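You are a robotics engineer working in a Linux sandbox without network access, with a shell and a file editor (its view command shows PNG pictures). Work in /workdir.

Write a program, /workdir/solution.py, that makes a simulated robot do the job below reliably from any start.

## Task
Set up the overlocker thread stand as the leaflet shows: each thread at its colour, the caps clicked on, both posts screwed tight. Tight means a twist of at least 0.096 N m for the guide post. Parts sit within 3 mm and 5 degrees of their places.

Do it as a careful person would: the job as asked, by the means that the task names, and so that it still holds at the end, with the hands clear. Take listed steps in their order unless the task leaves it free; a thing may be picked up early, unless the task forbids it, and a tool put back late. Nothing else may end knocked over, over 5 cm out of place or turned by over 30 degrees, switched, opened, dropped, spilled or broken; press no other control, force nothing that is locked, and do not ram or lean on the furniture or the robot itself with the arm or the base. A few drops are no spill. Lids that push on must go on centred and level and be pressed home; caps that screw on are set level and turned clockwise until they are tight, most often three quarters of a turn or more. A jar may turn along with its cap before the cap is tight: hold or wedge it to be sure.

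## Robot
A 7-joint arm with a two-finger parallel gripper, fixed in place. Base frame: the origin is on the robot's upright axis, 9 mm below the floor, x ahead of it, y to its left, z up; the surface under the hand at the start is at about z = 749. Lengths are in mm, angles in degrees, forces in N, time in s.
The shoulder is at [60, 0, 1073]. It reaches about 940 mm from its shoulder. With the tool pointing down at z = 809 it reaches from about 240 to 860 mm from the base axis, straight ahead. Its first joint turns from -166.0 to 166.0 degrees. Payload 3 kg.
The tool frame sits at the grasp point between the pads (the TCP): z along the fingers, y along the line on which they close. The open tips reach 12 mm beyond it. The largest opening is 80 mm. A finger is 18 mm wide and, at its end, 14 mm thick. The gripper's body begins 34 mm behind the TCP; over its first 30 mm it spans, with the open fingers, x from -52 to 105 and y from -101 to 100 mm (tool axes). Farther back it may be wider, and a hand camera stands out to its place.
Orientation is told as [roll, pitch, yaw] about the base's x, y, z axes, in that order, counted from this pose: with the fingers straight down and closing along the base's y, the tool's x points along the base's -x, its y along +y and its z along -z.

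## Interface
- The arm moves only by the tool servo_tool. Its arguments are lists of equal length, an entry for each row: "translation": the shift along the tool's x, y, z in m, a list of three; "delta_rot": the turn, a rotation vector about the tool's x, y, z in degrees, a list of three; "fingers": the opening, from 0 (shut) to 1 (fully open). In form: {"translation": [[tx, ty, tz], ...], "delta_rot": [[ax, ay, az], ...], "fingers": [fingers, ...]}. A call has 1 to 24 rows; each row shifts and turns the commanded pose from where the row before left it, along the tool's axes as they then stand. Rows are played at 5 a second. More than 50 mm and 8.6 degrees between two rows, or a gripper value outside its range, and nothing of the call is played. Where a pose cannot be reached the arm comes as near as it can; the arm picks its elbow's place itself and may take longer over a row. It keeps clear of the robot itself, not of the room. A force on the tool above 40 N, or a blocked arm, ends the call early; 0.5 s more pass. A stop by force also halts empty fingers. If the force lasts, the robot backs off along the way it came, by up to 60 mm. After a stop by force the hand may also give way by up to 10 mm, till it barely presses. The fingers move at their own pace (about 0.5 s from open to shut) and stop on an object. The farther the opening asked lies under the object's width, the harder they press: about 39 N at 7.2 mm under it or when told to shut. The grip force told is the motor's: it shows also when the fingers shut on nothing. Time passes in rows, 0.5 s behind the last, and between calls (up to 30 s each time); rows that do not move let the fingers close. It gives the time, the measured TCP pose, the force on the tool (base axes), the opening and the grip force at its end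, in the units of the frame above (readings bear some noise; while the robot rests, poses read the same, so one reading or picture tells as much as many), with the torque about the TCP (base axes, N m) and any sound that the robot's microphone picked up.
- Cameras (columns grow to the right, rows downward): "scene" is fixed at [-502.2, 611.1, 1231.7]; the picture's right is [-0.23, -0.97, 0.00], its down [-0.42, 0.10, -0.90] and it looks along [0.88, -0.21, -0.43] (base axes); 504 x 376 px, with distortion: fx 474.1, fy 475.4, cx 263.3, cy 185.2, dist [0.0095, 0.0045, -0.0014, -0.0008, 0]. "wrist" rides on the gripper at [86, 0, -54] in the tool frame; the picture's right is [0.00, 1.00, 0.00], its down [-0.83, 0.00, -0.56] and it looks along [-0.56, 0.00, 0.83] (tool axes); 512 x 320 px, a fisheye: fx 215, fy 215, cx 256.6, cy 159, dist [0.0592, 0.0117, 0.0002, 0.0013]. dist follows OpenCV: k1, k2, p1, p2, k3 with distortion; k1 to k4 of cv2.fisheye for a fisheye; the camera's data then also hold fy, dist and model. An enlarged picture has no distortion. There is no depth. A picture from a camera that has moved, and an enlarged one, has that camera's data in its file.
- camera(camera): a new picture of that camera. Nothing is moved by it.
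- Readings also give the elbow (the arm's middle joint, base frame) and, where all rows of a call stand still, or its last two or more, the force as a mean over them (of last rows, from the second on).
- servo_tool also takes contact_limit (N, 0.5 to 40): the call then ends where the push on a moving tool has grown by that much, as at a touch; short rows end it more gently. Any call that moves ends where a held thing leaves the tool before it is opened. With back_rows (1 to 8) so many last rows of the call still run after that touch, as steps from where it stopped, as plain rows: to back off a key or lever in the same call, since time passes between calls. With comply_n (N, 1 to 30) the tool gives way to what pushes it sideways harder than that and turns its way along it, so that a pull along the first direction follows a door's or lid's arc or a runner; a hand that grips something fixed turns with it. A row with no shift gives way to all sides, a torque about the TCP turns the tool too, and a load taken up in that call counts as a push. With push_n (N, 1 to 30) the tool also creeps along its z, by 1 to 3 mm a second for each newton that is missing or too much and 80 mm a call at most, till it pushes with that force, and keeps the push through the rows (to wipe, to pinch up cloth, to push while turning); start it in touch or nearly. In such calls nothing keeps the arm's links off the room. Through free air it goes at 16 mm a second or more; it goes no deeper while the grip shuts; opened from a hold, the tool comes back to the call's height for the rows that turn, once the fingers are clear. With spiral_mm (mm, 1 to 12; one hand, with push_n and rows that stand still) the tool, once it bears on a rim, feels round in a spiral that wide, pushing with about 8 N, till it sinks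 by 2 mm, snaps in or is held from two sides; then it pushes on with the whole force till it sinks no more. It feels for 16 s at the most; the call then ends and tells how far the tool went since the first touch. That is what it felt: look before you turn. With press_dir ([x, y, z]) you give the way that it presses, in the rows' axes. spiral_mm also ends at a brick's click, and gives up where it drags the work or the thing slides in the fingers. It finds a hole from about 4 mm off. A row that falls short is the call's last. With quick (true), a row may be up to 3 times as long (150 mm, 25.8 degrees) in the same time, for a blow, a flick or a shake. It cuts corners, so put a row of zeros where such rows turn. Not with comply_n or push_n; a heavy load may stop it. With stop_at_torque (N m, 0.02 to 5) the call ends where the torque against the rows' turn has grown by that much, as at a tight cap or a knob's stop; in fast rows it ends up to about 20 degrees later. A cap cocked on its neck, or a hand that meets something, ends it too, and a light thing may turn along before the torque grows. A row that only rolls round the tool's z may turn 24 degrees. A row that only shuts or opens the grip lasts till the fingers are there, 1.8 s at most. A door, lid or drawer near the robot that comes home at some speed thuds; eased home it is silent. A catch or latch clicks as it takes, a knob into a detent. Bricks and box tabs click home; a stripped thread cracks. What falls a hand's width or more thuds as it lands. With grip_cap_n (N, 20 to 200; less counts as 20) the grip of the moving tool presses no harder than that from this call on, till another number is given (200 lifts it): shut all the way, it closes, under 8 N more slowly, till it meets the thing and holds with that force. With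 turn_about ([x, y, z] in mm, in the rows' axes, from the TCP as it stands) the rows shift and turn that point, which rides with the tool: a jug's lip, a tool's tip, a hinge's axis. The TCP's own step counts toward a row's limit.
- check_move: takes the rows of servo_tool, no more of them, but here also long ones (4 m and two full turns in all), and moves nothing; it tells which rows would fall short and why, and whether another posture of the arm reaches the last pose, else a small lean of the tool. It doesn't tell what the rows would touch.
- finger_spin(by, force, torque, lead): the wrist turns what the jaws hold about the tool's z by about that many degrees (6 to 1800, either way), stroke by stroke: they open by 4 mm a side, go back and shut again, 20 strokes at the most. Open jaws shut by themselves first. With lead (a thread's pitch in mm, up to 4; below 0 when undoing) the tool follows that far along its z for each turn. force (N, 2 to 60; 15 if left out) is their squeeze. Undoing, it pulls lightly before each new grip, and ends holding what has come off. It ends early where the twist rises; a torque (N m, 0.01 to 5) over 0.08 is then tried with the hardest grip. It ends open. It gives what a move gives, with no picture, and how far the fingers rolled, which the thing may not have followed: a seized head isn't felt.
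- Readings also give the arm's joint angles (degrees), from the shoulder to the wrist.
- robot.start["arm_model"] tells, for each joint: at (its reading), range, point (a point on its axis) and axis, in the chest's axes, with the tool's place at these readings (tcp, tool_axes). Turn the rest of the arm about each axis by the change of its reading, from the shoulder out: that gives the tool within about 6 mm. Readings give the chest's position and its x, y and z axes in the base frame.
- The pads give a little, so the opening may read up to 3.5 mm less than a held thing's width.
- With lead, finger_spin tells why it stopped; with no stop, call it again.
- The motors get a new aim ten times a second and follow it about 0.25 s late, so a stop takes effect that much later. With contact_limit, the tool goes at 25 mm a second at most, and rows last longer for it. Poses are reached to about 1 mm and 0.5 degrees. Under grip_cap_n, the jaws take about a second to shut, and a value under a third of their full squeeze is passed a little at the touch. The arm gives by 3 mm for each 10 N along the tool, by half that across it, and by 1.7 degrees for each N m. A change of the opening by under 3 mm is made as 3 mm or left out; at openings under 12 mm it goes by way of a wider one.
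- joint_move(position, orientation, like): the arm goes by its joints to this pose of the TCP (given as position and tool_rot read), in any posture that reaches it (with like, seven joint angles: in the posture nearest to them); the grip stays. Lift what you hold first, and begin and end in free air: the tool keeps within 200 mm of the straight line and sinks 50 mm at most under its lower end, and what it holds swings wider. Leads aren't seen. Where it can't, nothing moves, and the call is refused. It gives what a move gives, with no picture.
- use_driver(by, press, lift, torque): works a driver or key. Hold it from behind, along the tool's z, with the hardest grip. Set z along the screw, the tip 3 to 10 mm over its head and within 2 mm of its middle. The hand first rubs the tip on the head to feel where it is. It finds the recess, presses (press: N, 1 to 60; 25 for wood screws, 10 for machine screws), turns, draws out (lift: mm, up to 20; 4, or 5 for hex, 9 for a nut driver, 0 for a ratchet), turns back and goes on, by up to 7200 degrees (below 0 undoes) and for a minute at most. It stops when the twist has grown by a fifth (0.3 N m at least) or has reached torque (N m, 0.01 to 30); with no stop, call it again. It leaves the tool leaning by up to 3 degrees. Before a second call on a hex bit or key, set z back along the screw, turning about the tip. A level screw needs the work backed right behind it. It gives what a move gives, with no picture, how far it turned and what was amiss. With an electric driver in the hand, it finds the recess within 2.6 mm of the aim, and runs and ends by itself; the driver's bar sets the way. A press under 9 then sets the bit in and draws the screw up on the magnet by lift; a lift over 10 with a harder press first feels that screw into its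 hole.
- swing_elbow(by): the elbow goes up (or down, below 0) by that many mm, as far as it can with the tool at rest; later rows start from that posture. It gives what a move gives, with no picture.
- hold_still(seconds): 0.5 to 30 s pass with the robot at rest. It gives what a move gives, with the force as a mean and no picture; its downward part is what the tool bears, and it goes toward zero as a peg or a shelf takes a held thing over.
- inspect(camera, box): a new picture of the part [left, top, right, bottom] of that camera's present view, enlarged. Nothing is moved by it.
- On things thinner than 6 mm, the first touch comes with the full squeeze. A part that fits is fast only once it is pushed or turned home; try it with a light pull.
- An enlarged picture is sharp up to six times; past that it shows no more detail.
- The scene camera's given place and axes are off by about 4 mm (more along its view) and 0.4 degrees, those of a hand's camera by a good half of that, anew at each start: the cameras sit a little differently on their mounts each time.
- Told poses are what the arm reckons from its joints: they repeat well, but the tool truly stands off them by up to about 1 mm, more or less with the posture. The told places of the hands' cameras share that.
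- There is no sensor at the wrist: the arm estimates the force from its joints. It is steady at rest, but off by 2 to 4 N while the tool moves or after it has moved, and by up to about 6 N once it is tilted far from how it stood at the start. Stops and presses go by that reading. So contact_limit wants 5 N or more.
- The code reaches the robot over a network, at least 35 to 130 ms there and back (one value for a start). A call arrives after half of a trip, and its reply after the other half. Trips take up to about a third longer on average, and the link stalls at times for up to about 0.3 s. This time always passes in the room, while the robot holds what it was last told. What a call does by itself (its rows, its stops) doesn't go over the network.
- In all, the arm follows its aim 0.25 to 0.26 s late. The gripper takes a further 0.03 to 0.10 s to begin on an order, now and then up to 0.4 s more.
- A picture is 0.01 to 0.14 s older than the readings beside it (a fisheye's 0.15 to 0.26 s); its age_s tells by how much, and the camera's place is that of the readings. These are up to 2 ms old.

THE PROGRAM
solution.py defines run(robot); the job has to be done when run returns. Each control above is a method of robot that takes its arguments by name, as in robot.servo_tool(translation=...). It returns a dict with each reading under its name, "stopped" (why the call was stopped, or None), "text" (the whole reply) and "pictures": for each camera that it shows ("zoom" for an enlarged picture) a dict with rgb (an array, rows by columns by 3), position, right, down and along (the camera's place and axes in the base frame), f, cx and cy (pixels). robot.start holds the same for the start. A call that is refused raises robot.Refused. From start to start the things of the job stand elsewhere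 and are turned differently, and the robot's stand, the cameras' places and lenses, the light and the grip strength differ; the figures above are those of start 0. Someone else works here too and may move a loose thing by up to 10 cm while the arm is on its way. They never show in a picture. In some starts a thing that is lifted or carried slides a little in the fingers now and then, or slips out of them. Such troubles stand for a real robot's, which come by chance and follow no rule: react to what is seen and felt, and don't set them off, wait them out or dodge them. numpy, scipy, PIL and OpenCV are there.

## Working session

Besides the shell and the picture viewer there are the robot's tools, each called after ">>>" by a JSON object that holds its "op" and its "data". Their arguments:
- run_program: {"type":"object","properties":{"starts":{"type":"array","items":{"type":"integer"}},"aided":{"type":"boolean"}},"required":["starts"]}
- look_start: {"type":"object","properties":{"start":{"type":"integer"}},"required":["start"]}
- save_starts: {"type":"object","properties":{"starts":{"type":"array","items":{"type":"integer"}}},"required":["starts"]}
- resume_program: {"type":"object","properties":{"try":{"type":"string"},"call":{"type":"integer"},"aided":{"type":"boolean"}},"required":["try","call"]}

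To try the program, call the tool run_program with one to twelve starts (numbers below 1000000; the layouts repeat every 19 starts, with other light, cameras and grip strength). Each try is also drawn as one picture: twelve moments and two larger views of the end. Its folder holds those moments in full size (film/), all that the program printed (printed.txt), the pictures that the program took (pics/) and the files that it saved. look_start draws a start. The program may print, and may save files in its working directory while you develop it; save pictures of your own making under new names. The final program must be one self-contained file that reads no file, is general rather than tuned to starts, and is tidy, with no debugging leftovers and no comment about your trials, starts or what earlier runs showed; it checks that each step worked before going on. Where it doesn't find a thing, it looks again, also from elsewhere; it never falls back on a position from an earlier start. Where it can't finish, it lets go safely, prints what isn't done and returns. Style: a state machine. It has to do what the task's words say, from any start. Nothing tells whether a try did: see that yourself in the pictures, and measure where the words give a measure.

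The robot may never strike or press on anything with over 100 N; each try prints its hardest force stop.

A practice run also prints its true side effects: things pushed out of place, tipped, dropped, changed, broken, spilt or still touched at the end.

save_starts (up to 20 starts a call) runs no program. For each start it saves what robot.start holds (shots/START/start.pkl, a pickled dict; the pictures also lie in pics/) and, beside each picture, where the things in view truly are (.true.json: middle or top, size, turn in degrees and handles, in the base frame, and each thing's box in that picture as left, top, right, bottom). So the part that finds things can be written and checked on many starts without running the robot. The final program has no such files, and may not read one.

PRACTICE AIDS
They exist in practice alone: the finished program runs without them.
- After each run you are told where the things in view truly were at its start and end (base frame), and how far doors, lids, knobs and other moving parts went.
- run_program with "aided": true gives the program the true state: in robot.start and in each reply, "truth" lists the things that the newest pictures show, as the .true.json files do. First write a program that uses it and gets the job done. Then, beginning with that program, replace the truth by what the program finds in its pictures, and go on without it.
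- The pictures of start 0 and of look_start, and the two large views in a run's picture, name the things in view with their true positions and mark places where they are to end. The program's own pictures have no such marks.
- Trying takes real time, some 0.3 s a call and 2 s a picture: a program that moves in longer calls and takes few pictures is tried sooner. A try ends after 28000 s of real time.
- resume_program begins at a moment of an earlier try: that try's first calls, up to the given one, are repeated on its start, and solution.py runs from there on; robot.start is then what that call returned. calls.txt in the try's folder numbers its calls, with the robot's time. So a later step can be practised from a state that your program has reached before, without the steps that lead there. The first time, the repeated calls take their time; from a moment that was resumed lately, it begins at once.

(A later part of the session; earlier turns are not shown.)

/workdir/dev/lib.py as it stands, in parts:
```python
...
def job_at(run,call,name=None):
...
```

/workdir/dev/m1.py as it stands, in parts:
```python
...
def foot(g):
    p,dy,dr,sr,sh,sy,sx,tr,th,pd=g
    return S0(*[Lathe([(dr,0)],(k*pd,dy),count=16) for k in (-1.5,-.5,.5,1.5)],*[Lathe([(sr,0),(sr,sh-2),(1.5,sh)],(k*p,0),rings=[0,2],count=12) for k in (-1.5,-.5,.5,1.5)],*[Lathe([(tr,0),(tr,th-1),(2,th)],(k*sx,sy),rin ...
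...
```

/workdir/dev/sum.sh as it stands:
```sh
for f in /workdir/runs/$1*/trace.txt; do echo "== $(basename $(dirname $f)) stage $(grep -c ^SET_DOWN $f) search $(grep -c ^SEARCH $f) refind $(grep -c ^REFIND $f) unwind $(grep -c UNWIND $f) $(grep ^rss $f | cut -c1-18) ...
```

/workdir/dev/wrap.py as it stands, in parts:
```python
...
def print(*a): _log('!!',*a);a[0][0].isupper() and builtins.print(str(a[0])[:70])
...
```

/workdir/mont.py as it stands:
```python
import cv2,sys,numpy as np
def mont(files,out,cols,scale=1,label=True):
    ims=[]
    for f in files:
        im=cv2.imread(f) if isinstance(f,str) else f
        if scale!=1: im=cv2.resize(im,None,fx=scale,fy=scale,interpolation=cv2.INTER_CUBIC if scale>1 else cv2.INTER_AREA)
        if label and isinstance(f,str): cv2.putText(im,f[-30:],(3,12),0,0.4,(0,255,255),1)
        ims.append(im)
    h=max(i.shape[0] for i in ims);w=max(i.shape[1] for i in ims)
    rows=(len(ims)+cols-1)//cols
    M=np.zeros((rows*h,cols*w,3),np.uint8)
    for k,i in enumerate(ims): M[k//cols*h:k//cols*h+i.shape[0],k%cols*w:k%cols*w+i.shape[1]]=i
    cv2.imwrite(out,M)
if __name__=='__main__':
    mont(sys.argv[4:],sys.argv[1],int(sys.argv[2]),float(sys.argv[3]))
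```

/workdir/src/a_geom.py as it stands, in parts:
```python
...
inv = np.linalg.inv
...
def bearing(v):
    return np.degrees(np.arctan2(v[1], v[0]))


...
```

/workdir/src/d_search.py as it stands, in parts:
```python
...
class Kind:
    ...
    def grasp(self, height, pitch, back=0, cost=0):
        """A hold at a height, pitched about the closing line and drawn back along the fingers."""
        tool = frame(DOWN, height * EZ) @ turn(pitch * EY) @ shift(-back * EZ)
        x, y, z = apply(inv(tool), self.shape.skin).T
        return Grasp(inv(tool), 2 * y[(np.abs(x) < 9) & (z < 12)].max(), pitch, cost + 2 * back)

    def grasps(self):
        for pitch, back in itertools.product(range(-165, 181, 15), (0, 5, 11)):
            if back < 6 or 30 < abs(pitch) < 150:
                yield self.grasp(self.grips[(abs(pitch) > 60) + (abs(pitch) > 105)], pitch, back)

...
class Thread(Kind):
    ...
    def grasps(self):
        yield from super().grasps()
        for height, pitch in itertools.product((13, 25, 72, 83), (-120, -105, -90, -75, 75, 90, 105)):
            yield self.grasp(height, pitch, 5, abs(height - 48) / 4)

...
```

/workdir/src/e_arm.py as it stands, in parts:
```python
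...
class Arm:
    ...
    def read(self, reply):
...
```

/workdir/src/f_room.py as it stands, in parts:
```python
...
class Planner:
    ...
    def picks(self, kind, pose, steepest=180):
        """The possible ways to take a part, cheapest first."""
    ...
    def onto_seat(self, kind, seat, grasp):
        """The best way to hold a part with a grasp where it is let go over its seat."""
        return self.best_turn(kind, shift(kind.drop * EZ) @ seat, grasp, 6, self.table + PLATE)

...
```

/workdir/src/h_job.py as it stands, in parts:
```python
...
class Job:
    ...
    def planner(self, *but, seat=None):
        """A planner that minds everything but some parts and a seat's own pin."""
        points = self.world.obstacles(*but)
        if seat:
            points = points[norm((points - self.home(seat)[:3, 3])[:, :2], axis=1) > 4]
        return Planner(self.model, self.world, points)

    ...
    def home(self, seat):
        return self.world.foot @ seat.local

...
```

```bash
cd /workdir && cat src/a_geom.py src/c_vision.py
```

```text
"""Sets up an overlocker thread stand: centring cones, threads, caps, posts, guide bar.

Parts are found by fitting their outlines to enlarged pictures of the wrist camera.
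Poses are 4 x 4 matrices in the base frame; lengths are in mm, angles in degrees.
"""
import collections
import contextlib
import itertools
import re

import cv2
import numpy as np
from scipy.optimize import least_squares
from scipy.spatial import cKDTree
from scipy.spatial.transform import Rotation

# ---------------------------------------------------------------- geometry

EX, EY, EZ = np.eye(3)
norm = np.linalg.norm
inv = np.linalg.inv


def unit(v):
    return v / np.maximum(norm(v, axis=-1, keepdims=True), 1e-9)


def rot(vector):
    return Rotation.from_rotvec(np.asarray(vector, float), degrees=True).as_matrix()


def rotvec(matrix):
    return Rotation.from_matrix(matrix[:3, :3]).as_rotvec(degrees=True)


def frame(axes=None, origin=(0, 0, 0)):
    pose = np.eye(4)
    if axes is not None:
        pose[:3, :3] = axes[:3, :3]
    pose[:3, 3] = origin
    return pose


def shift(vector):
    return frame(None, vector)


def turn(vector):
    return frame(rot(vector))


def apply(pose, points):
    return np.asarray(points, float) @ pose[:3, :3].T + pose[:3, 3]


def angle(a, b):
    return np.degrees(np.arccos(np.clip(unit(a) @ unit(b), -1, 1)))


def bearing(v):
    return np.degrees(np.arctan2(v[1], v[0]))


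def heading(degrees):
    a = np.radians(degrees)
    return np.stack([np.cos(a), np.sin(a), np.zeros_like(a)], -1)


def swing(a, b):
    """The smallest rotation that takes direction a to direction b."""
    axis = np.cross(a, b)
    return rot(unit(axis if norm(axis) > 1e-9 else EX) * angle(a, b))


def apart(a, b):
    """How unlike two poses are, a degree counting as 2 mm."""
    return norm((b - a)[:3, 3]) + 2 * norm(rotvec(inv(a) @ b))


def height_of(pose):
    return pose[2, 3]


def at_height(pose, height):
    return shift((height - height_of(pose)) * EZ) @ pose


def box_skin(boxes, spacing):
    """Points on the faces of boxes, each given by two corners."""
    skins = []
    for low, high in np.array(boxes, float):
        ticks = [np.linspace(a, b, int(np.ceil((b - a) / spacing)) + 1) for a, b in zip(low, high)]
        points = np.stack(np.meshgrid(*ticks), -1).reshape(-1, 3)
        skins.append(points[((points == low) | (points == high)).any(1)])
    return np.vstack(skins)


def grid(half, step, first=EX, second=EY):
    ticks = step * np.arange(-int(half / step), int(half / step) + 1)
    return (ticks[:, None, None] * first + ticks[:, None] * second).reshape(-1, 3)


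# ---------------------------------------------------------------- shapes


class Lathe:
    """A solid of revolution about z from (radius, height) pairs; one pair makes a flat ring.

    The pairs listed in rings show as edges, those in faint only from close by,
    and those in soft only where they are part of the silhouette.
    """

    def __init__(self, profile, at=(0, 0), rings=None, count=32, faint=(), soft=()):
        self.r, self.z = np.array(profile, float).T
        self.at = np.array([at[0], at[1], 0.0])
        self.rings = range(len(profile)) if rings is None else rings
        self.count, self.faint, self.soft = count, faint, soft

    def edges(self, eye):
        eye = eye - self.at
        round_ = heading(bearing(eye) + (np.arange(self.count) + 0.5) * 360 / self.count)
        for i in (*self.rings, *self.soft, *(self.faint if norm(eye) < 300 else ())):
            out = round_
            if i in self.soft:
                dr, dz = np.diff([self.r[i - 1:i + 2], self.z[i - 1:i + 2]])
                facing = dz * (out @ eye - self.r[i])[:, None] - dr * (eye[2] - self.z[i])
                out = out[facing.prod(1) < 0]
            yield self.at + self.r[i] * out + self.z[i] * EZ, out[:, [1, 0, 2]] * [-1, 1, 0]
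        for r, z, dr, dz in zip(self.r, self.z, np.diff(self.r), np.diff(self.z)):
            if dz < 5:
                continue
            cos = (r + dr / dz * (eye[2] - z)) / max(norm(eye[:2]), 1e-6)
            t = np.linspace(0.08, 0.92, int(np.clip(round(dz / 3), 3, 16)))[:, None]
            for side in (-1, 1) if abs(cos) < 1 else ():
                out = heading(bearing(eye) + side * np.degrees(np.arccos(cos)))
                yield (self.at + (r + t * dr) * out + (z + t * dz) * EZ,
                       np.tile(unit(dr * out + dz * EZ), (len(t), 1)))

    def holds(self, points, grow):
        z = points[..., 2]
        radius = np.hypot(points[..., 0] - self.at[0], points[..., 1] - self.at[1])
        return ((z > self.z[0] - grow) & (z < self.z[-1] + grow)
                & (radius < np.interp(z, self.z, self.r) + grow))

    def skin(self):
        for z in np.linspace(self.z[0], self.z[-1], int(np.ptp(self.z) / 4) + 2):
            r = np.interp(z, self.z, self.r)
            yield self.at + z * EZ + r * heading(np.linspace(0, 360, int(1.6 * r) + 3, endpoint=False))


class Block:
    """A box between two corners."""

    def __init__(self, low, high, drawn=True):
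        self.box = np.array([low, high], float)
        self.drawn = drawn

    def lines(self, spacing):
        for axis, a, b in itertools.product(range(3), (0, 1), (0, 1)):
            low, high = self.box[:, axis]
            count = int((high - low) / spacing) + 3
            points = np.empty((count, 3))
            points[:, axis] = low + (high - low) * (np.arange(count) + 0.5) / count
            points[:, axis - 1], points[:, axis - 2] = self.box[a, axis - 1], self.box[b, axis - 2]
            yield points, np.tile(np.eye(3)[axis], (count, 1))

    def edges(self, eye):
        return self.lines(9) if self.drawn else ()

    def holds(self, points, grow):
        return ((points > self.box[0] - grow) & (points < self.box[1] + grow)).all(-1)

    def skin(self):
        yield box_skin([self.box], 4)


class Shape:
    """A rigid thing made of solids."""

    RAY = np.array([0.6, 1.2, 2, 3, 4.5, 6.5, 9, 12, 16, 21, 27, 35, 45, 60, 80, 110, 150])

    def __init__(self, *solids):
        self.solids = solids
        self.skin = np.vstack([points for solid in solids for points in solid.skin()])
        self.height = self.skin[:, 2].max()
        self.middle = self.height / 2 * EZ
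        self.reach = norm(self.skin - self.middle, axis=1).max()

    def holds(self, points, grow):
        return np.any([solid.holds(points, grow) for solid in self.solids], 0)

    def outline(self, eye):
        """Points and tangents of the edges seen from eye, all in the thing's own frame."""
        edges = [edge for solid in self.solids for edge in solid.edges(eye)]
        points, tangents = (np.vstack(column) for column in zip(*edges))
        rays = points[:, None] + self.RAY[:, None] * unit(eye - points)[:, None]
        seen = ~self.holds(rays, -0.03).any(1)
        return points[seen], tangents[seen]


# ---------------------------------------------------------------- pictures

GRAIN = np.float32(1 / 64)      # large maps are kept as small integers, in steps of this size


class View:
    """A picture of the wrist camera, with the pose and opening of the hand that took it."""

    def __init__(self, picture, gap, mount):
        self.rgb = np.asarray(picture["rgb"])
        self.f = picture["f"]
        self.centre = np.array([picture["cx"], picture["cy"]])
        self.fisheye = picture["dist"] if picture.get("model") == "fisheye" else None
        axes = np.array([picture["right"], picture["down"], picture["along"]]).T
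        self.tool = frame(rot(rotvec(axes)), picture["position"]) @ inv(MOUNT)
        self.gap = gap
        self.cache = {}
        self.remount(mount)

    def remount(self, mount):
        self.camera = self.tool @ mount
        self.eye = self.camera[:3, 3]
        self.cache.pop("open", None)

    def bend(self, theta):
        return theta * np.polyval([*self.fisheye[::-1], 1], theta ** 2)

    def project(self, points):
        local = (points - self.eye) @ self.camera[:3, :3]
        if self.fisheye is None:
            return self.centre + self.f * local[..., :2] / np.maximum(local[..., 2:], 1)
        theta = np.arctan2(norm(local[..., :2], axis=-1, keepdims=True), local[..., 2:])
        return self.centre + self.f * self.bend(theta) * unit(local[..., :2])

    def rays(self, pixels):
        flat = (pixels - self.centre) / self.f
        radius = norm(flat, axis=-1, keepdims=True)
        theta = np.arctan(radius)
        if self.fisheye is not None:
            table = np.linspace(0, 1.6, 200)
            theta = np.interp(radius, self.bend(table), table)
        local = np.concatenate([unit(flat) * np.sin(theta), np.cos(theta)], -1)
        return local @ self.camera[:3, :3].T

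    def ground(self, pixels, height):
        """Where the rays through pixels meet a level plane."""
        rays = self.rays(pixels)
        return self.eye + rays * (height - self.eye[2]) / np.minimum(rays[..., 2:], -0.05)

    def scale(self, point):
        """Pixels per mm at a point."""
        if self.fisheye is not None:
            return self.f / norm(point - self.eye)
        return self.f / max((point - self.eye) @ self.camera[:3, 2], 30)

    def pick(self, image, pixels):
        """Nearest values of an image of this view's size; zero outside it."""
        x, y = np.moveaxis(np.rint(pixels).astype(int), -1, 0)
        inside = (x >= 0) & (y >= 0) & (x < image.shape[1]) & (y < image.shape[0])
        values = image[y * inside, x * inside]
        return values * inside.reshape(inside.shape + (1,) * (image.ndim - 2))

    def open_mask(self):
        """The pixels that the hand does not hide."""
        if "open" not in self.cache:
            mask = np.zeros(self.rgb.shape[:2], np.uint8)
            mask[3:-3, 3:-3] = 1
            for low, high in hand_boxes(self.gap)[:7]:
                corners = apply(self.tool, list(itertools.product(*zip(low - 1, high + 1))))
                hull = cv2.convexHull(self.project(corners).astype(np.int32))
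                cv2.fillConvexPoly(mask, hull, 0)
            self.cache["open"] = mask > 0
        return self.cache["open"]

    def shows(self, points):
        """Which points are in the picture, beside the fingers or between them."""
        pixels, local = self.project(points), apply(inv(self.tool), points)
        between = ((np.abs(local[..., 1]) < self.gap / 2 - 0.3) & (norm(local, axis=-1) < 34)
                   & ((pixels > 3) & (pixels < np.array(self.rgb.shape[1::-1]) - 4)).all(-1))
        return self.pick(self.open_mask(), pixels) | between

    def gradients(self, blur):
        """The colour gradients along x and y, in steps of GRAIN."""
        if blur not in self.cache:
            smooth = cv2.GaussianBlur(self.rgb.astype(np.float32), (0, 0), blur)
            gain = np.clip(150 / (cv2.blur(smooth.mean(2), (15, 15)) + 25), 1, 2)[..., None]
            gain *= np.hypot(blur, 1) / 32 / GRAIN
            self.cache[blur] = [np.int16(gain * cv2.Scharr(smooth, -1, dx, 1 - dx)) for dx in (1, 0)]
        return self.cache[blur]

    def tint(self):
        """Log ratios red/green and green/blue, less the colour cast of the pale surfaces."""
        if "tint" not in self.cache:
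            smooth = cv2.GaussianBlur(self.rgb.astype(np.float32), (0, 0), 0.8)
            tint = -np.diff(np.log(smooth + 10), axis=2)
            pale = (norm(tint, axis=2) < 0.3) & (smooth.min(2) > 70) & (smooth.min(2) < 245)
            self.cache["tint"] = tint - (np.median(tint[pale], 0) if pale.sum() > 500 else 0)
        return self.cache["tint"]

    def colour_mask(self, colour, gain=1.0):
        u, v = np.moveaxis(gain * self.tint(), 2, 0)
        if colour == "yellow":
            return (v - u > 0.4) & (v > 0.5) & (u > -0.25)
        if colour == "green":
            return (u < -0.3) & (v > -0.05)
        if colour == "red":
            return (u - v > 0.5) & (u > 0.55)
        return (v < -0.25) & (u < 0.1) & (u + v < -0.45)

    def blobs(self, colour, height, gains=(1.0, 3.0)):
        """Strong or pale patches of a colour as (place on a level plane, apparent width in mm)."""
        for gain in gains:
            mask = (self.colour_mask(colour, gain) & self.open_mask()).astype(np.uint8)
            _, _, stats, centres = cv2.connectedComponentsWithStats(mask)
            for area, centre in zip(stats[1:, cv2.CC_STAT_AREA], centres[1:]):
                if area >= 20:
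                    place = self.ground(centre, height)
                    yield place, 2 * np.sqrt(area / np.pi) / self.scale(place)


def hidden(points, eye, others):
    """Which points lie behind any of the (shape, pose) pairs, as seen from eye."""
    result = np.zeros(len(points), bool)
    for shape, pose in others:
        local, origin = apply(inv(pose), points), apply(inv(pose), eye)
        way = unit(origin - local)
        nearest = ((shape.middle - local) * way).sum(1)
        miss = norm(local + nearest[:, None] * way - shape.middle, axis=1)
        near = (miss < shape.reach + 1) & (nearest > -shape.reach) & ~result
        if near.any():
            along = np.maximum(nearest[near, None] + np.arange(-shape.reach, shape.reach, 5), 6)
            rays = local[near, None] + along[..., None] * way[near, None]
            result[near] = shape.holds(rays, 0.7).any(1) | shape.holds(local[near], -1.5)
    return result


def visible_outline(shape, pose, view, others=()):
    points, tangents = shape.outline(apply(inv(pose), view.eye))
    points, tangents = apply(pose, points), tangents @ pose[:3, :3].T
    seen = view.shows(points)
    seen[seen] = ~hidden(points[seen], view.eye, others)
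    return points[seen], tangents[seen], seen.mean()


def match_edges(view, points, tangents, reach):
    """Normals, offsets to the best edge within reach (pixels) and that edge's weight."""
    pixels = view.project(points)
    normals = unit(view.project(points + 0.1 * tangents) - pixels)[:, ::-1] * [1, -1]
    step = max(0.5, reach / 10)
    offsets = step * np.arange(-np.ceil(reach / step) - 1, np.ceil(reach / step) + 2)
    samples = (pixels[:, None] + offsets[:, None] * normals[:, None]).astype(np.float32)
    gx, gy = (GRAIN * cv2.remap(g, samples, None, cv2.INTER_CUBIC)
              for g in view.gradients(1.0 if step < 1.5 else 2.0))
    nx, ny = normals.T[:, :, None, None]
    across, along = norm(gx * nx + gy * ny, axis=2), norm(gx * ny - gy * nx, axis=2)
    before, peak, after = across[:, :-2], across[:, 1:-1], across[:, 2:]
    strength = np.clip((peak - 1.5 * along[:, 1:-1] - 1) / 4, 0, 1)
    strength *= (peak >= before) & (peak > after)
    merit = strength * peak ** 0.25 * np.exp(-(offsets[1:-1] / reach) ** 2)
    best = np.arange(len(points)), merit.argmax(1)
    fine = 0.5 * (before - after)[best] / np.minimum((before + after - 2 * peak)[best], -1e-6)
    return normals, offsets[1:-1][best[1]] + step * np.clip(fine, -1, 1), strength[best]


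def motion_rows(view, points, normals, pivot):
    """How far points move along their normals for each shift and turn of the pivot frame."""
    arms = points - pivot[:3, 3]
    moves = [*pivot[:3, :3].T, *(np.radians(np.cross(axis, arms)) for axis in pivot[:3, :3].T)]
    pixels = view.project(points)
    return np.stack([((view.project(points + 0.01 * move) - pixels) * normals).sum(1) * 100
                     for move in moves], 1)


def edge_terms(shape, pose, view, outline, reach):
    """Weighted edge misfits of an outline given in the thing's frame, within reach mm."""
    points, tangents = apply(pose, outline[0]), outline[1] @ pose[:3, :3].T
    pixels = max(reach * view.scale(apply(pose, shape.middle)), 1.5)
    normals, misfit, strength = match_edges(view, points, tangents, pixels)
    spread = pixels / 3
    return points, normals, misfit, np.sqrt(strength / (spread ** 2 + misfit ** 2))


def own_outlines(shape, pose, views, others):
    for view in views:
        points, tangents, _ = visible_outline(shape, pose, view, others)
        if len(points) > 5:
            yield view, (apply(inv(pose), points), tangents @ pose[:3, :3])


LOOSE = (10, 10, 4, 15, 15, 15)
COARSE = (4, 3, 2, 1.2, 0.7)
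FINE = (1.5, 0.9, 0.6)


def fit(shape, pose, views, reaches=COARSE, slack=LOOSE, others=(), pivot=None):
    """Moves a shape onto the pictures' edges; slack is its freedom along and about pivot."""
    pivot = shift(apply(pose, shape.middle)) if pivot is None else pivot
    start, moved, stiffness = inv(pivot) @ pose, np.zeros(6), 2 / np.array(slack)
    for reach in reaches:
        outlines = list(own_outlines(shape, pose, views, others))
        for _ in range(3):
            rows, sides = [np.diag(stiffness)], [-stiffness * moved]
            for view, outline in outlines:
                points, normals, misfit, weight = edge_terms(shape, pose, view, outline, reach)
                centre = pivot @ shift(moved[:3])
                rows.append(motion_rows(view, points, normals, centre) * weight[:, None])
                sides.append(misfit * weight)
            moved += np.linalg.lstsq(np.vstack(rows), np.concatenate(sides), rcond=None)[0]
            pose = pivot @ frame(rot(moved[3:]), moved[:3]) @ start
    return pose


def support(shape, pose, views, others=(), least=0.25):
    """The share of a shape's visible outline that lies on edges; 0 if too little is in view."""
    hits = []
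    for view in views:
        points, tangents, share = visible_outline(shape, pose, view, others)
        if share >= least:
            reach = max(0.45 * view.scale(apply(pose, shape.middle)), 1.0)
            hits.append(np.minimum(2 * match_edges(view, points, tangents, reach)[2], 1))
    return float(np.concatenate(hits).mean()) if hits else 0.0


def calibrate(mount, foot, views):
    """The camera mount and foot pose that best agree with the foot as fitted in each view."""
    marks = np.array([(x, y, z) for x in (-99, 99) for y, z in ((-42, 0), (51, 0), (0, 80))])
    seen = [(view.tool, apply(inv(view.camera) @ pose, marks)) for view, pose in views]

    def poses(x):
        return mount @ frame(rot(x[3:6]), x[:3]), foot @ frame(rot(x[9:]), x[6:9])

    def misfit(x):
        camera, stand = poses(x)
        gaps = [apply(tool @ camera, local) - apply(stand, marks) for tool, local in seen]
        return np.concatenate([np.ravel(gaps), 0.03 * x[:3], 0.3 * x[3:6]])

    result = least_squares(misfit, np.zeros(12), loss="soft_l1", f_scale=0.3)
    return (*poses(result.x), float(np.median(np.abs(result.fun[:-6]))))


def colour_rows(view, height):
    """Level frames of rows of small patches in the kit's colour order, x from yellow to blue."""
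    spots = [[place for place, width in view.blobs(colour, height) if 5 < width < 26]
             for colour in COLOURS]
    found = []
    for i, j in itertools.combinations(range(4), 2):
        for a, b in itertools.product(spots[i], spots[j]):
            pitch = (b - a) / (j - i)
            if abs(norm(pitch) - 66) > 7:
                continue
            count = sum(any(norm(a + (k - i) * pitch - c) < 7 for c in spots[k]) for k in range(4))
            middle = a + (1.5 - i) * pitch
            found.append((count + 0.1 * (j - i), frame(rot(bearing(pitch) * EZ), middle),
                          66 / norm(pitch)))
    rows = []
    for count, row, stretch in sorted(found, key=lambda item: -item[0]):
        if all(norm(row[:3, 3] - other[:3, 3]) > 15 for _, other, _ in rows):
            rows.append((int(count), row, stretch))
    return rows


def stereo_points(first, second):
    """Points in the room from the corners that two pictures, taken side by side, share."""
    greys = [cv2.GaussianBlur(np.log(view.rgb.mean(2, dtype=np.float32) + 10), (0, 0), 0.8)
             for view in (first, second)]
    a, b = (np.clip(128 + 250 * (grey - cv2.GaussianBlur(grey, (0, 0), 12)), 0, 255).astype(np.uint8)
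            for grey in greys)
    inner = cv2.erode(first.open_mask().astype(np.uint8), np.ones((21, 21)))
    here = cv2.goodFeaturesToTrack(a, 1200, 0.01, 5, mask=inner)
    if here is None:
        return np.zeros((0, 3))
    there, found, _ = cv2.calcOpticalFlowPyrLK(a, b, here, None, winSize=(15, 15), maxLevel=4)
    back, _, _ = cv2.calcOpticalFlowPyrLK(b, a, there, None, winSize=(15, 15), maxLevel=4)
    u, v = first.rays(here[:, 0]), second.rays(there[:, 0])
    base, normal = second.eye - first.eye, np.cross(u, v)
    depth = (np.cross(base, v) * normal).sum(1) / np.maximum((normal ** 2).sum(1), 1e-9)
    good = ((found[:, 0] > 0) & (norm(back - here, axis=2)[:, 0] < 0.3) & (depth > 100)
            & (np.abs((unit(np.cross(base, u)) * v).sum(1)) * first.f < 1.5))
    return (first.eye + depth[:, None] * u)[good]
```

```bash
cd /workdir && sh dev/sum.sh 017; grep -n "SET_DOWN" runs/017_start24/trace.txt | head -3; awk '/^PICK.*red thread/{c++} c>=1 && c<=4' runs/017_start24/trace.txt | cut -c1-170 | head -60
```

```text
== 017_start24 stage 15 search 0 refind 0 unwind 0 rss 375 cpu 133.35
45:   STOP stopped in row 13: the force on the tool passed its limit at 40 N (the readings are from after the 
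== 017_start46 stage 9 search 4 refind 0 unwind 0 rss 372 cpu 203.81
72:!! carry: stopped in row 24: the held thing left the tool; the commanded pose is now the measured one
== 017_start48 stage 20 search 0 refind 0 unwind 0 rss 374 cpu 196.30
115:   STOP stopped in row 23: the force on the tool passed its limit at 40 N (the readings are from after the
126:!! roll_aside: the hand cannot get at the green thread
== 017_start53 stage 1 search 0 refind 0 unwind 0 rss 374 cpu 142.00
== 017_start55 stage 1 search 1 refind 0 unwind 1 rss 373 cpu 155.45
144:   STOP stopped in row 23: the force on the tool passed its limit at 40 N (the readings are from after the
125:SET_DOWN c299 t468 r450 blue thread  
136:SET_DOWN c324 t508 r487 red thread  
147:SET_DOWN c350 t554 r521 blue thread  
PICK c317 t497 r478 red thread 6 
   grasp [158.7 587.4 770.9] t94.2 cost 1 pitch -90 w 49.1 (array([-3.1,  2.9,  0. ]), np.float64(46.25597744752167))
   probe False left [-0.  -0.4  0. ] F [-2.8  1.6  0.4]
   gap 48.6 [49.3 -0.7  0.1]
SET_DOWN c324 t508 r487 red thread  
   held s0.82 moved 0.9 [50.  -0.2  0.2] [-57.3   0.   -0.2] 48.6
   held s0.82 moved 0.5 [50.  -0.6  0.1] [-57.3   0.   -0.1] 48.6
   probe True left [-1.  -0.1  2.8] F [-2.1  1.4  1.7]
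   nudge [0.  0.  0.5] 767.7 [-1.2  1.9  0.8] 
CHOOSE c334 t525 r501 red thread  
LOOK c334 t525 r502 blue thread 7 
PICK c342 t538 r511 blue thread 7 
   grasp [330.3 768.  771.7] t94.3 cost 1 pitch -90 w 49.1 (array([-2.2, -3.7,  0. ]), np.float64(149.7600000173171))
   probe False left [1.3 0.6 0.1] F [-1.9  2.6  0. ]
   gap 48.8 [49.   0.  -0.1]
SET_DOWN c350 t554 r521 blue thread  
   held s0.80 moved 0.6 [49.1 -0.3  0.3] [-57.3  -0.1  -0.7] 48.8
   held s0.84 moved 0.3 [49.4 -0.2  0.3] [-57.3  -0.1  -0.6] 48.8
   probe False left [-0.5  1.2  3. ] F [-0.7  2.9  3.8]
CHOOSE c359 t569 r533 blue thread  
LOOK c359 t569 r535 red thread 6 
PICK c367 t581 r542 red thread 6 
   grasp [176.  696.4 772. ] t94.4 cost 1 pitch 90 w 49.1 (array([-2.2, -3.8,  0. ]), np.float64(-30.33654912825031))
   probe False left [-0.4 -0.3 -0.5] F [-1.6  2.5  1.1]
   gap 48.5 [-50.    0.7  -0.7]
SET_DOWN c374 t595 r551 red thread  
   held s0.92 moved 1.5 [-50.7  -0.1   0.4] [57.3 -0.1 -0.3] 48.5
   held s0.93 moved 0.6 [-50.2   0.2   0.2] [57.3 -0.2 -0.3] 48.5
   probe True left [-0.5  0.6  2.5] F [-3.1  2.2  0.8]
   nudge [0.  0.  0.5] 767.4 [-2.8  1.5 -0.3] 
CHOOSE c384 t610 r563 red thread  
LOOK c384 t610 r565 red thread 6 
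PICK c392 t620 r572 red thread 6 
   grasp [193.5 713.8 771.8] t94.4 cost 1 pitch 90 w 49.1 (array([-2.2, -3.8,  0. ]), np.float64(-30.212658369922067))
   probe False left [-0.2 -0.4  0. ] F [0.8 0.5 0.4]
   gap 48.5 [-50.   -0.3  -0.1]
SET_DOWN c399 t633 r580 red thread  
   held s0.95 moved 1.3 [-50.1   0.    0.5] [57.3  0.   0.7] 48.5
   held s0.93 moved 0.3 [-50.    0.1   0.3] [57.3 -0.   0.8] 48.5
   probe False left [0.3 0.7 2.5] F [-1.4  1.8  3.3]
CHOOSE c408 t646 r591 red thread  
LOOK c408 t646 r593 blue thread 7 
PICK c416 t658 r600 blue thread 7 
   grasp [373.1 784.6 772. ] t94.5 cost 79 pitch -45 w 45.1 (array([ -0.2, -49.5,   0. ]), np.float64(179.79058994783998))
   POSTURE [  80.2   56.3  -21.5   95.7  -30.   -23.6 -138.3] [  68.8   53.8   -0.6   98.8    0.1  -21.9 -179.3]
   probe False left [-0.3 -1.3  0.5] F [-1.1  3.6  1. ]
   gap 44.9 [55.   0.1 56.1]
CARRY c423 t673 r609 blue thread 7 
   held s0.91 moved 1.1 [54.6  0.3 57.2] [-39.9  -0.5 -41.1] 44.9
   foot s0.86 [-0.6 -0.5  0.6] -0.01
INSERT c428 t682 r618 blue thread 7 
   held s0.91 moved 0.3 [54.8  0.3 57.4] [-39.8  -0.5 -41.2] 44.9
   probe False left [-0.  -0.5 -0.4] F [-1.8  0.4  1.7]
   tip [-0.3  0.8] -6.4 blue thread
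   probe False left [-0.2 -0.   1.3] F [-3.1 -0.5  3.9]
VERIFY c435 t695 r627 blue thread 7 
   foot s0.83 [ 0.7  0.3 -0.3] -0.06
   rise blue thread s0.95 -0.2 [-0.4  0.4 -0.2] t0.1
CHOOSE c443 t704 r634 blue thread 7 
LOOK c443 t704 r635 red thread 6 
```

```bash
cd /workdir && ls runs/017_start24 runs/017_start24/film; cat > dev/t13.py <<'E'
exec(open('/workdir/dev/lib.py').read())
run,call=sys.argv[1],int(sys.argv[2])
j=job_at(run,call,'pick');p=j.part;k=p.kind
print(k.name,p.pose[:3,3],p.pose[:3,2],'foot',j.world.foot[:3,3],bearing(j.world.foot[:3,0]),'shoulder',j.model.shoulder, 'seat',j.seat and j.home(j.seat)[:3,3])
mv=j.planner(p).picks(k,p.pose)
pl=j.planner(p,seat=j.seat)
for m in mv:
    if abs(m.grasp.pitch)<=75: print(f'{m.cost:.0f}',m.grasp.pitch,m.grasp.cost,inv(m.grasp.held)[:3,3],j.seat and pl.onto_seat(k,j.home(j.seat),m.grasp).cost)
print('seat by pitch')
for g in k.grasps():
    if abs(g.pitch)<=90 and g.cost==0 and j.seat: print(g.pitch,pl.onto_seat(k,j.home(j.seat),g).cost)
E
python3 dev/t13.py 017_start24 392; python3 dev/t13.py 017_start24 367
```

```text
runs/017_start24:
calls.txt
film
film.png
pics
printed.txt
solution.py
start.pkl
states.pkl
trace.txt
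views.pkl

runs/017_start24/film:
00_0s.png
01_40s.png
02_65s.png
03_135s.png
04_194s.png
05_272s.png
06_338s.png
07_475s.png
08_664s.png
09_862s.png
10_957s.png
11_1073s.png
red thread [193.53 713.84 771.81] [-0.63 -0.78 -0.08] foot [480.61 288.12 761.79] 9.453231457718429 shoulder [  59.9    -0.12 1073.  ] seat [513.16 293.54 761.76]
7 75 0 [-0.  0. 50.] inf
7 -75 0 [ 0.  0. 50.] inf
16 -60 0 [ 0.   0.  77.5] inf
17 -75 10 [-4.83  0.   51.29] inf
17 75 10 [ 4.83  0.   51.29] inf
23 -75 16.0 [-4.83  0.   73.29] inf
23 75 16.0 [ 4.83  0.   73.29] inf
26 -75 18.75 [-4.83  0.   84.29] inf
26 75 18.75 [ 4.83  0.   84.29] inf
26 -60 10 [-4.33  0.   80.  ] 78.1128298438347
27 -75 15.75 [-4.83  0.   26.29] inf
27 75 15.75 [ 4.83  0.   26.29] inf
29 -45 0 [-0.   0.  77.5] inf
29 -75 22 [-10.63   0.    52.85] inf
29 75 22 [10.63  0.   52.85] inf
30 -75 18.75 [-4.83  0.   14.29] inf
30 75 18.75 [ 4.83  0.   14.29] inf
38 -60 22 [-9.53  0.   83.  ] 81.11368867127678
39 -45 10 [-3.54  0.   81.04] inf
51 -45 22 [-7.78  0.   85.28] 60.84522880912009
seat by pitch
-90 inf
-75 inf
-60 inf
-45 inf
-30 inf
-15 13.230805221546472
0 4.036005433395294
15 19.277581915906794
30 inf
45 inf
60 inf
75 inf
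90 inf
red thread [176.01 696.42 772.02] [-0.61 -0.79 -0.08] foot [480.61 288.12 761.79] 9.453231457718429 shoulder [  59.9    -0.12 1073.  ] seat [513.16 293.54 761.76]
7 75 0 [-0.  0. 50.] inf
7 -75 0 [ 0.  0. 50.] inf
16 -60 0 [ 0.   0.  77.5] inf
17 75 10 [ 4.83  0.   51.29] inf
17 -75 10 [-4.83  0.   51.29] inf
23 75 15.75 [ 4.83  0.   26.29] inf
23 -75 15.75 [-4.83  0.   26.29] inf
23 75 16.0 [ 4.83  0.   73.29] inf
23 -75 16.0 [-4.83  0.   73.29] inf
26 75 18.75 [ 4.83  0.   14.29] inf
26 75 18.75 [ 4.83  0.   84.29] inf
26 -75 18.75 [-4.83  0.   14.29] inf
26 -75 18.75 [-4.83  0.   84.29] inf
26 -60 10 [-4.33  0.   80.  ] 78.1128298438347
29 -45 0 [-0.   0.  77.5] inf
29 75 22 [10.63  0.   52.85] inf
29 -75 22 [-10.63   0.    52.85] inf
38 -60 22 [-9.53  0.   83.  ] 81.11368867127678
39 -45 10 [-3.54  0.   81.04] inf
51 -45 22 [-7.78  0.   85.28] 60.84522880912009
seat by pitch
-90 inf
-75 inf
-60 inf
-45 inf
-30 inf
-15 13.230805221546472
0 4.036005433395294
15 19.277581915906794
30 inf
45 inf
60 inf
75 inf
90 inf
```

```bash
cd /workdir && sed -n 60,175p runs/017_start46/trace.txt | cut -c1-150
```

```text
VERIFY c168 t271 r290 centring cone 2 
   foot s0.92 [-0.3  0.1 -0.1] -0.02
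   rise centring cone s0.87 0.2 [-0.7  0.3  0.2] t0.1
CHOOSE c176 t280 r298 centring cone 2 
LOOK c176 t280 r298 centring cone 3 
PICK c184 t291 r306 centring cone 3 
   grasp [748.1 241.1 745. ] t0.2 cost 104 pitch 45 w 26.4 (array([ 36. , -26.7,   0. ]), np.float64(-126.75752077901711))
   probe False left [-0.6 -0.1  0.8] F [-2.5  0.7  1.1]
   probe False left [-0.3  0.7 -0.2] F [-1.8  0.   2.4]
   gap 25.6 [-19.5   0.4  23.4]
CARRY c195 t316 r322 centring cone 3 
   heard thud
!! carry: stopped in row 24: the held thing left the tool; the commanded pose is now the measured one
RECOVER c196 t322 r328 centring cone 3 
   LOSE centring cone [688.5 353.7 876.6] t50.4 [85.9 58.7 92.4 93.3]
CHOOSE c199 t326 r330 centring cone 3 
SEARCH c199 t326 r330 centring cone 3 ['centring cone']
   detect centring cone False ['0.80 [139.7 456.8 742.1] t22.1']
CHOOSE c208 t339 r343 centring cone 3 
LOOK c208 t339 r344 centring cone 3 
   LOSE centring cone [139.7 456.8 742.1] t22.1 [14.8 19.5 16.4 19.9]
   detect centring cone False []
CHOOSE c216 t355 r359 centring cone 3 
SEARCH c216 t355 r359 centring cone 3 ['centring cone']
   elbow [ 40.5 -33.5  51.8] [ 65.6 -24.1  25.6] 1.4s 0.8
   detect centring cone False ['0.67 [330.2 704.8 741.7] t26.9']
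CHOOSE c226 t376 r375 centring cone 3 
LOOK c226 t376 r375 centring cone 3 
   elbow [44.  57.8 35.6] [58.2 52.4 11.9] 1.3s 0.9
   LOSE centring cone [330.2 704.8 741.7] t26.9 [ 7.  20.  12.2 20.8]
   detect centring cone False []
CHOOSE c235 t392 r390 centring cone 3 
SEARCH c235 t392 r390 centring cone 3 ['centring cone']
   detect centring cone False []
   detect centring cone True []
   detect centring cone False []
   detect centring cone True ['0.72 [674.2 400.9 753.5] t94.4']
CHOOSE c283 t477 r517 centring cone 3 
LOOK c283 t477 r517 centring cone 3 
   elbow [ 57.8  44.8 -26.8] [ 51.6  43.  -18.8] 1.1s 1.7
PICK c292 t519 r537 centring cone 3 
   grasp [674.7 401.3 754.3] t94.8 cost 34 pitch -90 w 28.1 (array([-3.8, -2.8,  0. ]), np.float64(126.17395444591239))
   probe False left [0.1 0.2 0. ] F [-0.2 -0.2  1.6]
   gap 27.8 [17.9  0.2 -0. ]
SET_DOWN c300 t535 r546 centring cone  
   held s0.96 moved 1.8 [19.2 -0.  -0.5] [-57.3   1.   -1.3] 27.8
   held s0.91 moved 0.6 [19.  -0.1 -0.8] [-57.3   0.5  -1.5] 27.8
   probe True left [ 1.1  0.1 11.3] F [-0.6  1.   0.6]
   nudge [0.  0.  0.5] 762.8 [-0.7  1.2  0.6] 
CHOOSE c310 t551 r559 centring cone  
LOOK c310 t551 r560 centring cone 3 
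   LOSE centring cone [677.2 242.  772. ] t115.0 [24.9 50.6 57.3 57.3]
   detect centring cone False []
CHOOSE c318 t564 r573 centring cone 3 
SEARCH c318 t564 r573 centring cone 3 ['centring cone']
   detect centring cone False []
   detect centring cone True ['0.86 [683.9 237.2 759.2] t93.6']
CHOOSE c327 t585 r601 centring cone 3 
LOOK c327 t585 r602 centring cone 3 
PICK c335 t612 r616 centring cone 3 
   grasp [684.  237.1 760.3] t95.0 cost 11 pitch 90 w 28.1 (array([-2.8, -4.1,  0. ]), np.float64(-34.786579682472265))
   probe False left [ 0.1 -0.4  0.1] F [-0.5 -0.5  1.6]
   gap 27.8 [-17.8   0.5   0. ]
SET_DOWN c342 t623 r623 centring cone  
   held s0.94 moved 0.3 [-17.8   0.3   0.2] [57.3 -0.3  0.2] 27.7
   held s0.92 moved 0.2 [-17.9   0.1   0.2] [57.3 -0.3  0.2] 27.7
   probe True left [ 0.9 -0.6  3.8] F [-1.8  0.2  2.1]
   nudge [0.  0.  0.5] 758.5 [-1.5  0.3  1.6] 
CHOOSE c352 t638 r637 centring cone  
LOOK c352 t638 r637 centring cone 3 
PICK c360 t647 r644 centring cone 3 
   grasp [685.5 239.  760.1] t95.2 cost 11 pitch 90 w 28.1 (array([-3. , -4.2,  0. ]), np.float64(-35.091765950110926))
   probe False left [-0.3 -0.4 -0.4] F [-2.1  0.1  2. ]
   gap 27.7 [-18.3   0.6  -0.1]
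SET_DOWN c367 t660 r652 centring cone  
   held s0.97 moved 0.9 [-18.1  -0.    0.1] [57.3  0.   0.5] 27.7
   held s0.91 moved 0.2 [-18.1   0.2   0. ] [57.3 -0.1  1. ] 27.6
   probe True left [0.5 0.  3.6] F [-1.7 -0.4  0.4]
   nudge [0.  0.  0.5] 752.2 [-1.5 -0.4  0.1] 
CHOOSE c378 t679 r668 centring cone  
LOOK c378 t679 r669 centring cone 3 
PICK c386 t688 r675 centring cone 3 
   grasp [724.3 -37.1 753.6] t94.6 cost 11 pitch 90 w 28.1 (array([-2.2, -4. ,  0. ]), np.float64(-29.132753243957353))
   probe False left [-0.2 -0.3 -0.3] F [-1.3 -0.6  1.4]
   gap 27.8 [-17.9   0.4   4.8]
SET_DOWN c393 t700 r681 centring cone  
   held s0.93 moved 0.9 [-18.2  -0.1   5. ] [57.3 -0.2  0.5] 27.8
   elbow [ 15.3  46.9 -21.3] [ 10.3  45.6 -15.8] 1.0s 1.6
   held s0.92 moved 0.9 [-17.8   0.4   4.5] [57.3 -0.2  0.5] 27.8
   probe True left [0.8 0.6 3.7] F [-1.7 -0.4  1.6]
   nudge [0.  0.  0.5] 756.9 [-0.8 -1.   0.8] 
CHOOSE c404 t716 r692 centring cone  
LOOK c404 t716 r693 centring cone 3 
PICK c412 t725 r699 centring cone 3 
   grasp [747.4 -75.8 754.8] t95.3 cost 2 pitch 90 w 28.1 (array([-4.6, -2.6,  0. ]), np.float64(-59.9206863439715))
   probe False left [-0.1 -0.1 -0.3] F [-1.  -1.8  0.5]
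   gap 27.7 [-18.    0.2  -0.2]
SET_DOWN c419 t737 r706 centring cone  
   held s0.85 moved 0.8 [-18.    0.2   0.6] [57.3 -0.3 -0.7] 27.6
   held s0.85 moved 0.3 [-18.3   0.    0.7] [57.3 -0.2 -0.8] 27.6
   probe True left [ 0.2 -0.7  4.1] F [-1.4 -1.3  1.3]
   nudge [0.  0.  0.5] 752.9 [-1.  -1.4  0.7] 
CHOOSE c429 t751 r716 centring cone  
LOOK c429 t751 r717 centring cone 3 
   elbow [ 20.   38.9 -25.9] [ 13.4  37.2 -18.1] 1.0s 0.5
PICK c438 t761 r723 centring cone 3 
   grasp [744.9 -77.6 754.2] t95.7 cost 12 pitch 90 w 28.1 (array([-4.9, -3. ,  0. ]), np.float64(-58.47840894059536))
   probe False left [ 0.4  0.1 -0.4] F [0.2 0.2 1.7]
   gap 27.8 [-18.1  -0.4   4.6]
SET_DOWN c445 t772 r730 centring cone  
   held s0.88 moved 0.7 [-17.8   0.1   4.5] [57.3 -0.2 -0.3] 27.8
   held s0.88 moved 0.3 [-18.1   0.    4.3] [57.3 -0.3 -0.3] 27.8
   probe True left [ 0.6 -0.9  4.2] F [-0.5 -0.1  1.4]
   nudge [0.  0.  0.5] 756.7 [-0.2 -0.2  1.2] 
CHOOSE c455 t786 r740 centring cone  
LOOK c455 t786 r740 centring cone 3 
```

View /workdir/runs/017_start46/film.png

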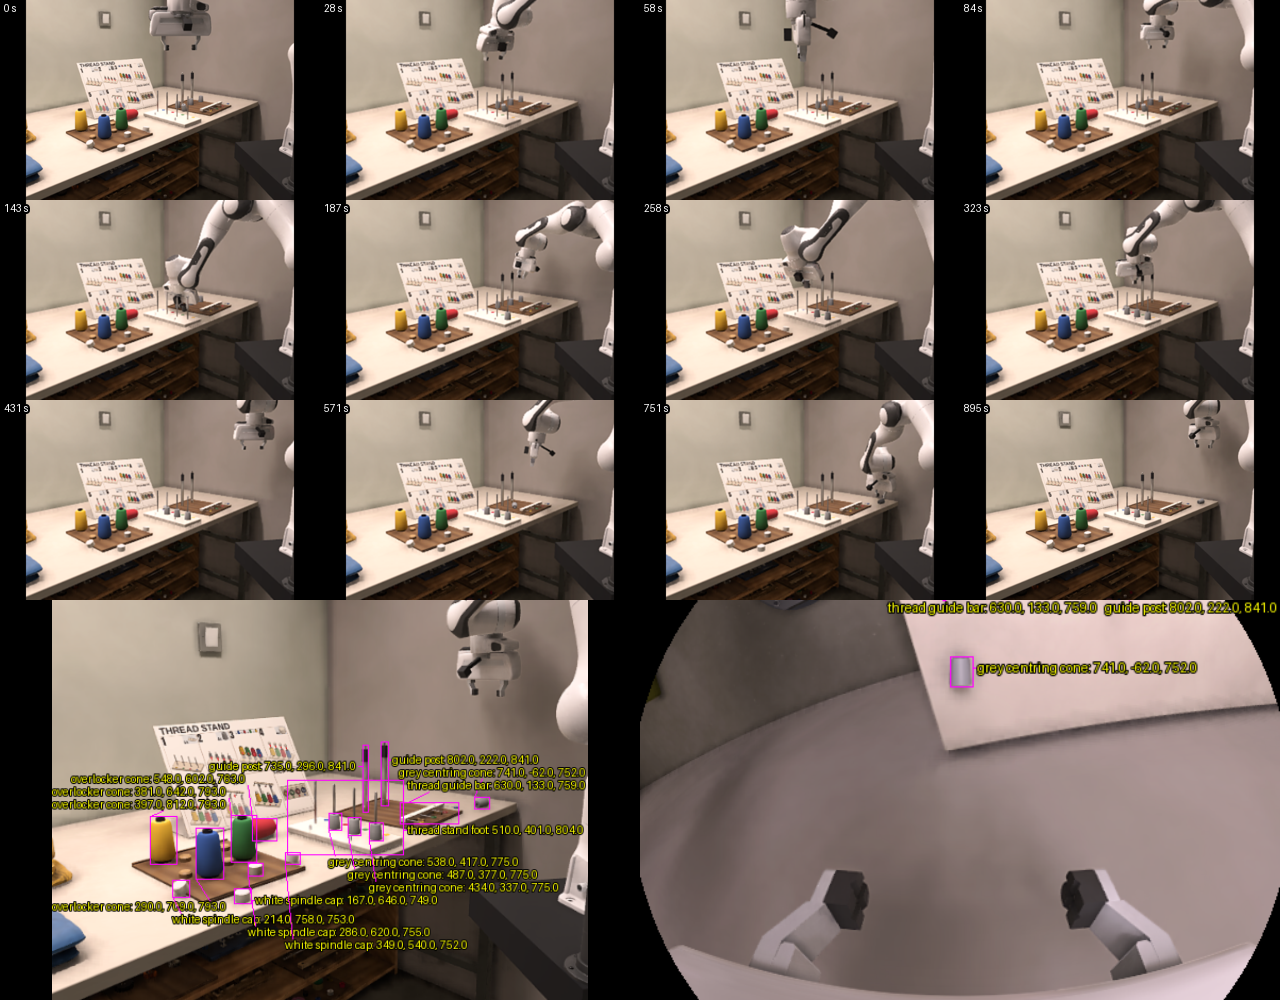

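```bash
cd /workdir && sed -n 40,49p runs/017_start24/trace.txt | cut -c1-260; echo; sed -n 139,148p runs/017_start55/trace.txt | cut -c1-260; echo;  sed -n 108,165p runs/017_start48/trace.txt | cut -c1-150
```

```text
   foot s0.85 [-0.1 -0.1  0.2] 0.06
INSERT c128 t206 r221 centring cone 1 
   held s0.90 moved 0.6 [ 6.7 -0.4 26. ] [-14.5  -0.  -55.4] 26.4
   probe False left [ 0.2  0.  -0.3] F [0.4 1.8 2. ]
   tip [-0.1  0.1] -6.3 centring cone
   STOP stopped in row 13: the force on the tool passed its limit at 40 N (the readings are from after the stop); the commanded pose is now the measured one [-1.7  3.7  0. ]
   probe True left [-0.1  0.5  0.6] F [-1.7  3.7  0. ]
VERIFY c135 t218 r231 centring cone 1 
   foot s0.87 [ 0.4  0.2 -0.2] -0.02
   rise centring cone s0.89 -0.3 [-0.5 -0.1 -0.3] t0.2

   foot s0.92 [0.2 0.1 0.1] -0.06
INSERT c408 t671 r613 yellow thread 4 
   held s0.89 moved 0.1 [-0.2  0.  77.5] [  0.1   0.2 -57.3] 44.5
   probe False left [-0.2 -0.3  0.2] F [ 0.5  1.6 -1. ]
   tip [0.3 0.4] -5.8 yellow thread
   STOP stopped in row 23: the force on the tool passed its limit at 40 N (the readings are from after the stop); the commanded pose is now the measured one [-0.3  1.5  0.2]
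   probe True left [ 0.1 -0.6  2.8] F [-0.3  1.5  0.2]
VERIFY c415 t685 r623 yellow thread 4 
   foot s0.74 [0.  0.  0.2] 0.04
   rise yellow thread s0.90 -0.0 [ 0.2 -0.2 -0. ] t0.3

CARRY c266 t440 r429 yellow thread 4 
   held s0.92 moved 0.6 [-0.3 -0.3 77.1] [  0.2   0.1 -57.3] 44.7
   foot s0.95 [-0.5  0.4 -0.3] -0.01
INSERT c271 t448 r437 yellow thread 4 
   held s0.90 moved 0.7 [-0.3  0.2 77. ] [  0.2   0.2 -57.3] 44.7
   probe False left [ 0.  -0.1 -0.2] F [-2.4 -0.8 -0.9]
   tip [0.5 0. ] -6.2 yellow thread
   STOP stopped in row 23: the force on the tool passed its limit at 40 N (the readings are from after the stop); the commanded pose is now the measur
   probe True left [ 0.2 -0.9  2.9] F [-3.4  1.4  0.2]
VERIFY c278 t462 r447 yellow thread 4 
   foot s0.89 [ 0.1 -0.5  0.2] 0.03
   rise yellow thread s0.94 -0.1 [ 0.3 -0.5 -0.1] t0.1
CHOOSE c286 t471 r454 yellow thread 4 
LOOK c286 t471 r455 green thread 5 
   elbow [21.3 65.8 42.1] [37.  58.1 17.4] 1.5s 1.2
PICK c295 t484 r464 green thread 5 
MAKE_ROOM c295 t484 r464 green thread 5 
ROLL_ASIDE c295 t484 r467 green thread 5 
!! roll_aside: the hand cannot get at the green thread
RECOVER c295 t484 r468 green thread 5 
CHOOSE c298 t493 r473 green thread 5 
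LOOK c298 t493 r474 blue thread 7 
   elbow [ 83.   54.2 -27. ] [ 78.8  52.8 -21.1] 1.1s 0.9
PICK c307 t504 r483 blue thread 7 
MAKE_ROOM c307 t504 r483 blue thread 7 
ROLL_ASIDE c307 t504 r488 blue thread 7 
   POSTURE [ 45.3  70.2  20.6  53.6   3.9  36.8 -51.1] [ 56.1  68.6   0.9  52.3  29.3  39.6 -60.9]
   probe True left [ 1.2 -0.   2.3] F [-1.6  3.8 -0.1]
LOOK c313 t525 r500 blue thread 7 
   LOSE blue thread [466.  674.1 764.8] t94.0 [16.  21.1 18.6 14.9]
   detect blue thread False ['0.78 [433.7 671.2 765.7] t94.3']
CHOOSE c321 t533 r507 blue thread 7 
LOOK c321 t533 r509 blue thread 7 
PICK c329 t545 r517 blue thread 7 
   grasp [433.6 671.1 765.6] t94.2 cost 23 pitch -105 w 49.1 (array([ -7.2, -16.8,   0. ]), np.float64(32.33915789145317))
   probe False left [ 0.8  0.5 -0.2] F [-1.1  1.4  1.1]
   gap 47.9 [48.6  0.9 -8.6]
SET_DOWN c336 t557 r525 blue thread  
   held s0.77 moved 1.1 [48.7 -0.1 -8.2] [-55.3   0.2  14.9] 47.9
   POSTURE [  53.1   72.7   25.    45.3  -15.8   71.1 -117.5] [  64.3   70.3    0.2   45.5    9.5   70.4 -125.3]
   held s0.79 moved 0.4 [48.9 -0.1 -8.5] [-55.3   0.1  14.9] 47.9
   probe True left [-0.3  0.4  4.1] F [-1.6 -0.6  2.8]
   nudge [0.  0.  0.5] 766.8 [-1.8 -0.5  2.9] 
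CHOOSE c346 t575 r541 blue thread  
LOOK c346 t575 r543 green thread 5 
PICK c354 t589 r551 green thread 5 
   grasp [554.8 674.9 765. ] t94.2 cost 29 pitch -120 w 53.7 (array([ 12.2, -26.8,   0. ]), np.float64(56.168715720001074))
   POSTURE [ 38.8  66.9  23.6  62.7 -10.9  27.3 -58.5] [ 53.7  64.1   0.8  62.   24.3  28.8 -75.7]
   probe False left [-0.1  0.5  0.4] F [-0.7  1.  -0.4]
   gap 51.8 [19.6  0.2 -5.8]
SET_DOWN c361 t603 r559 green thread  
   held s0.44 moved 5.5 [19.6 -0.1 -5.9] [-47.8   0.4  31.6] 51.8
   held s0.43 moved 4.5 [16.6  0.1 -4.5] [-48.6   0.3  30.3] 51.8
   probe True left [-0.6  0.7  1.9] F [-2.3  0.7  1.9]
   nudge [0.  0.  0.5] 785.5 [-1.5  0.1  0.2] 
CHOOSE c374 t627 r582 green thread  
LOOK c374 t627 r583 blue thread 7 
PICK c382 t642 r593 blue thread 7 
```

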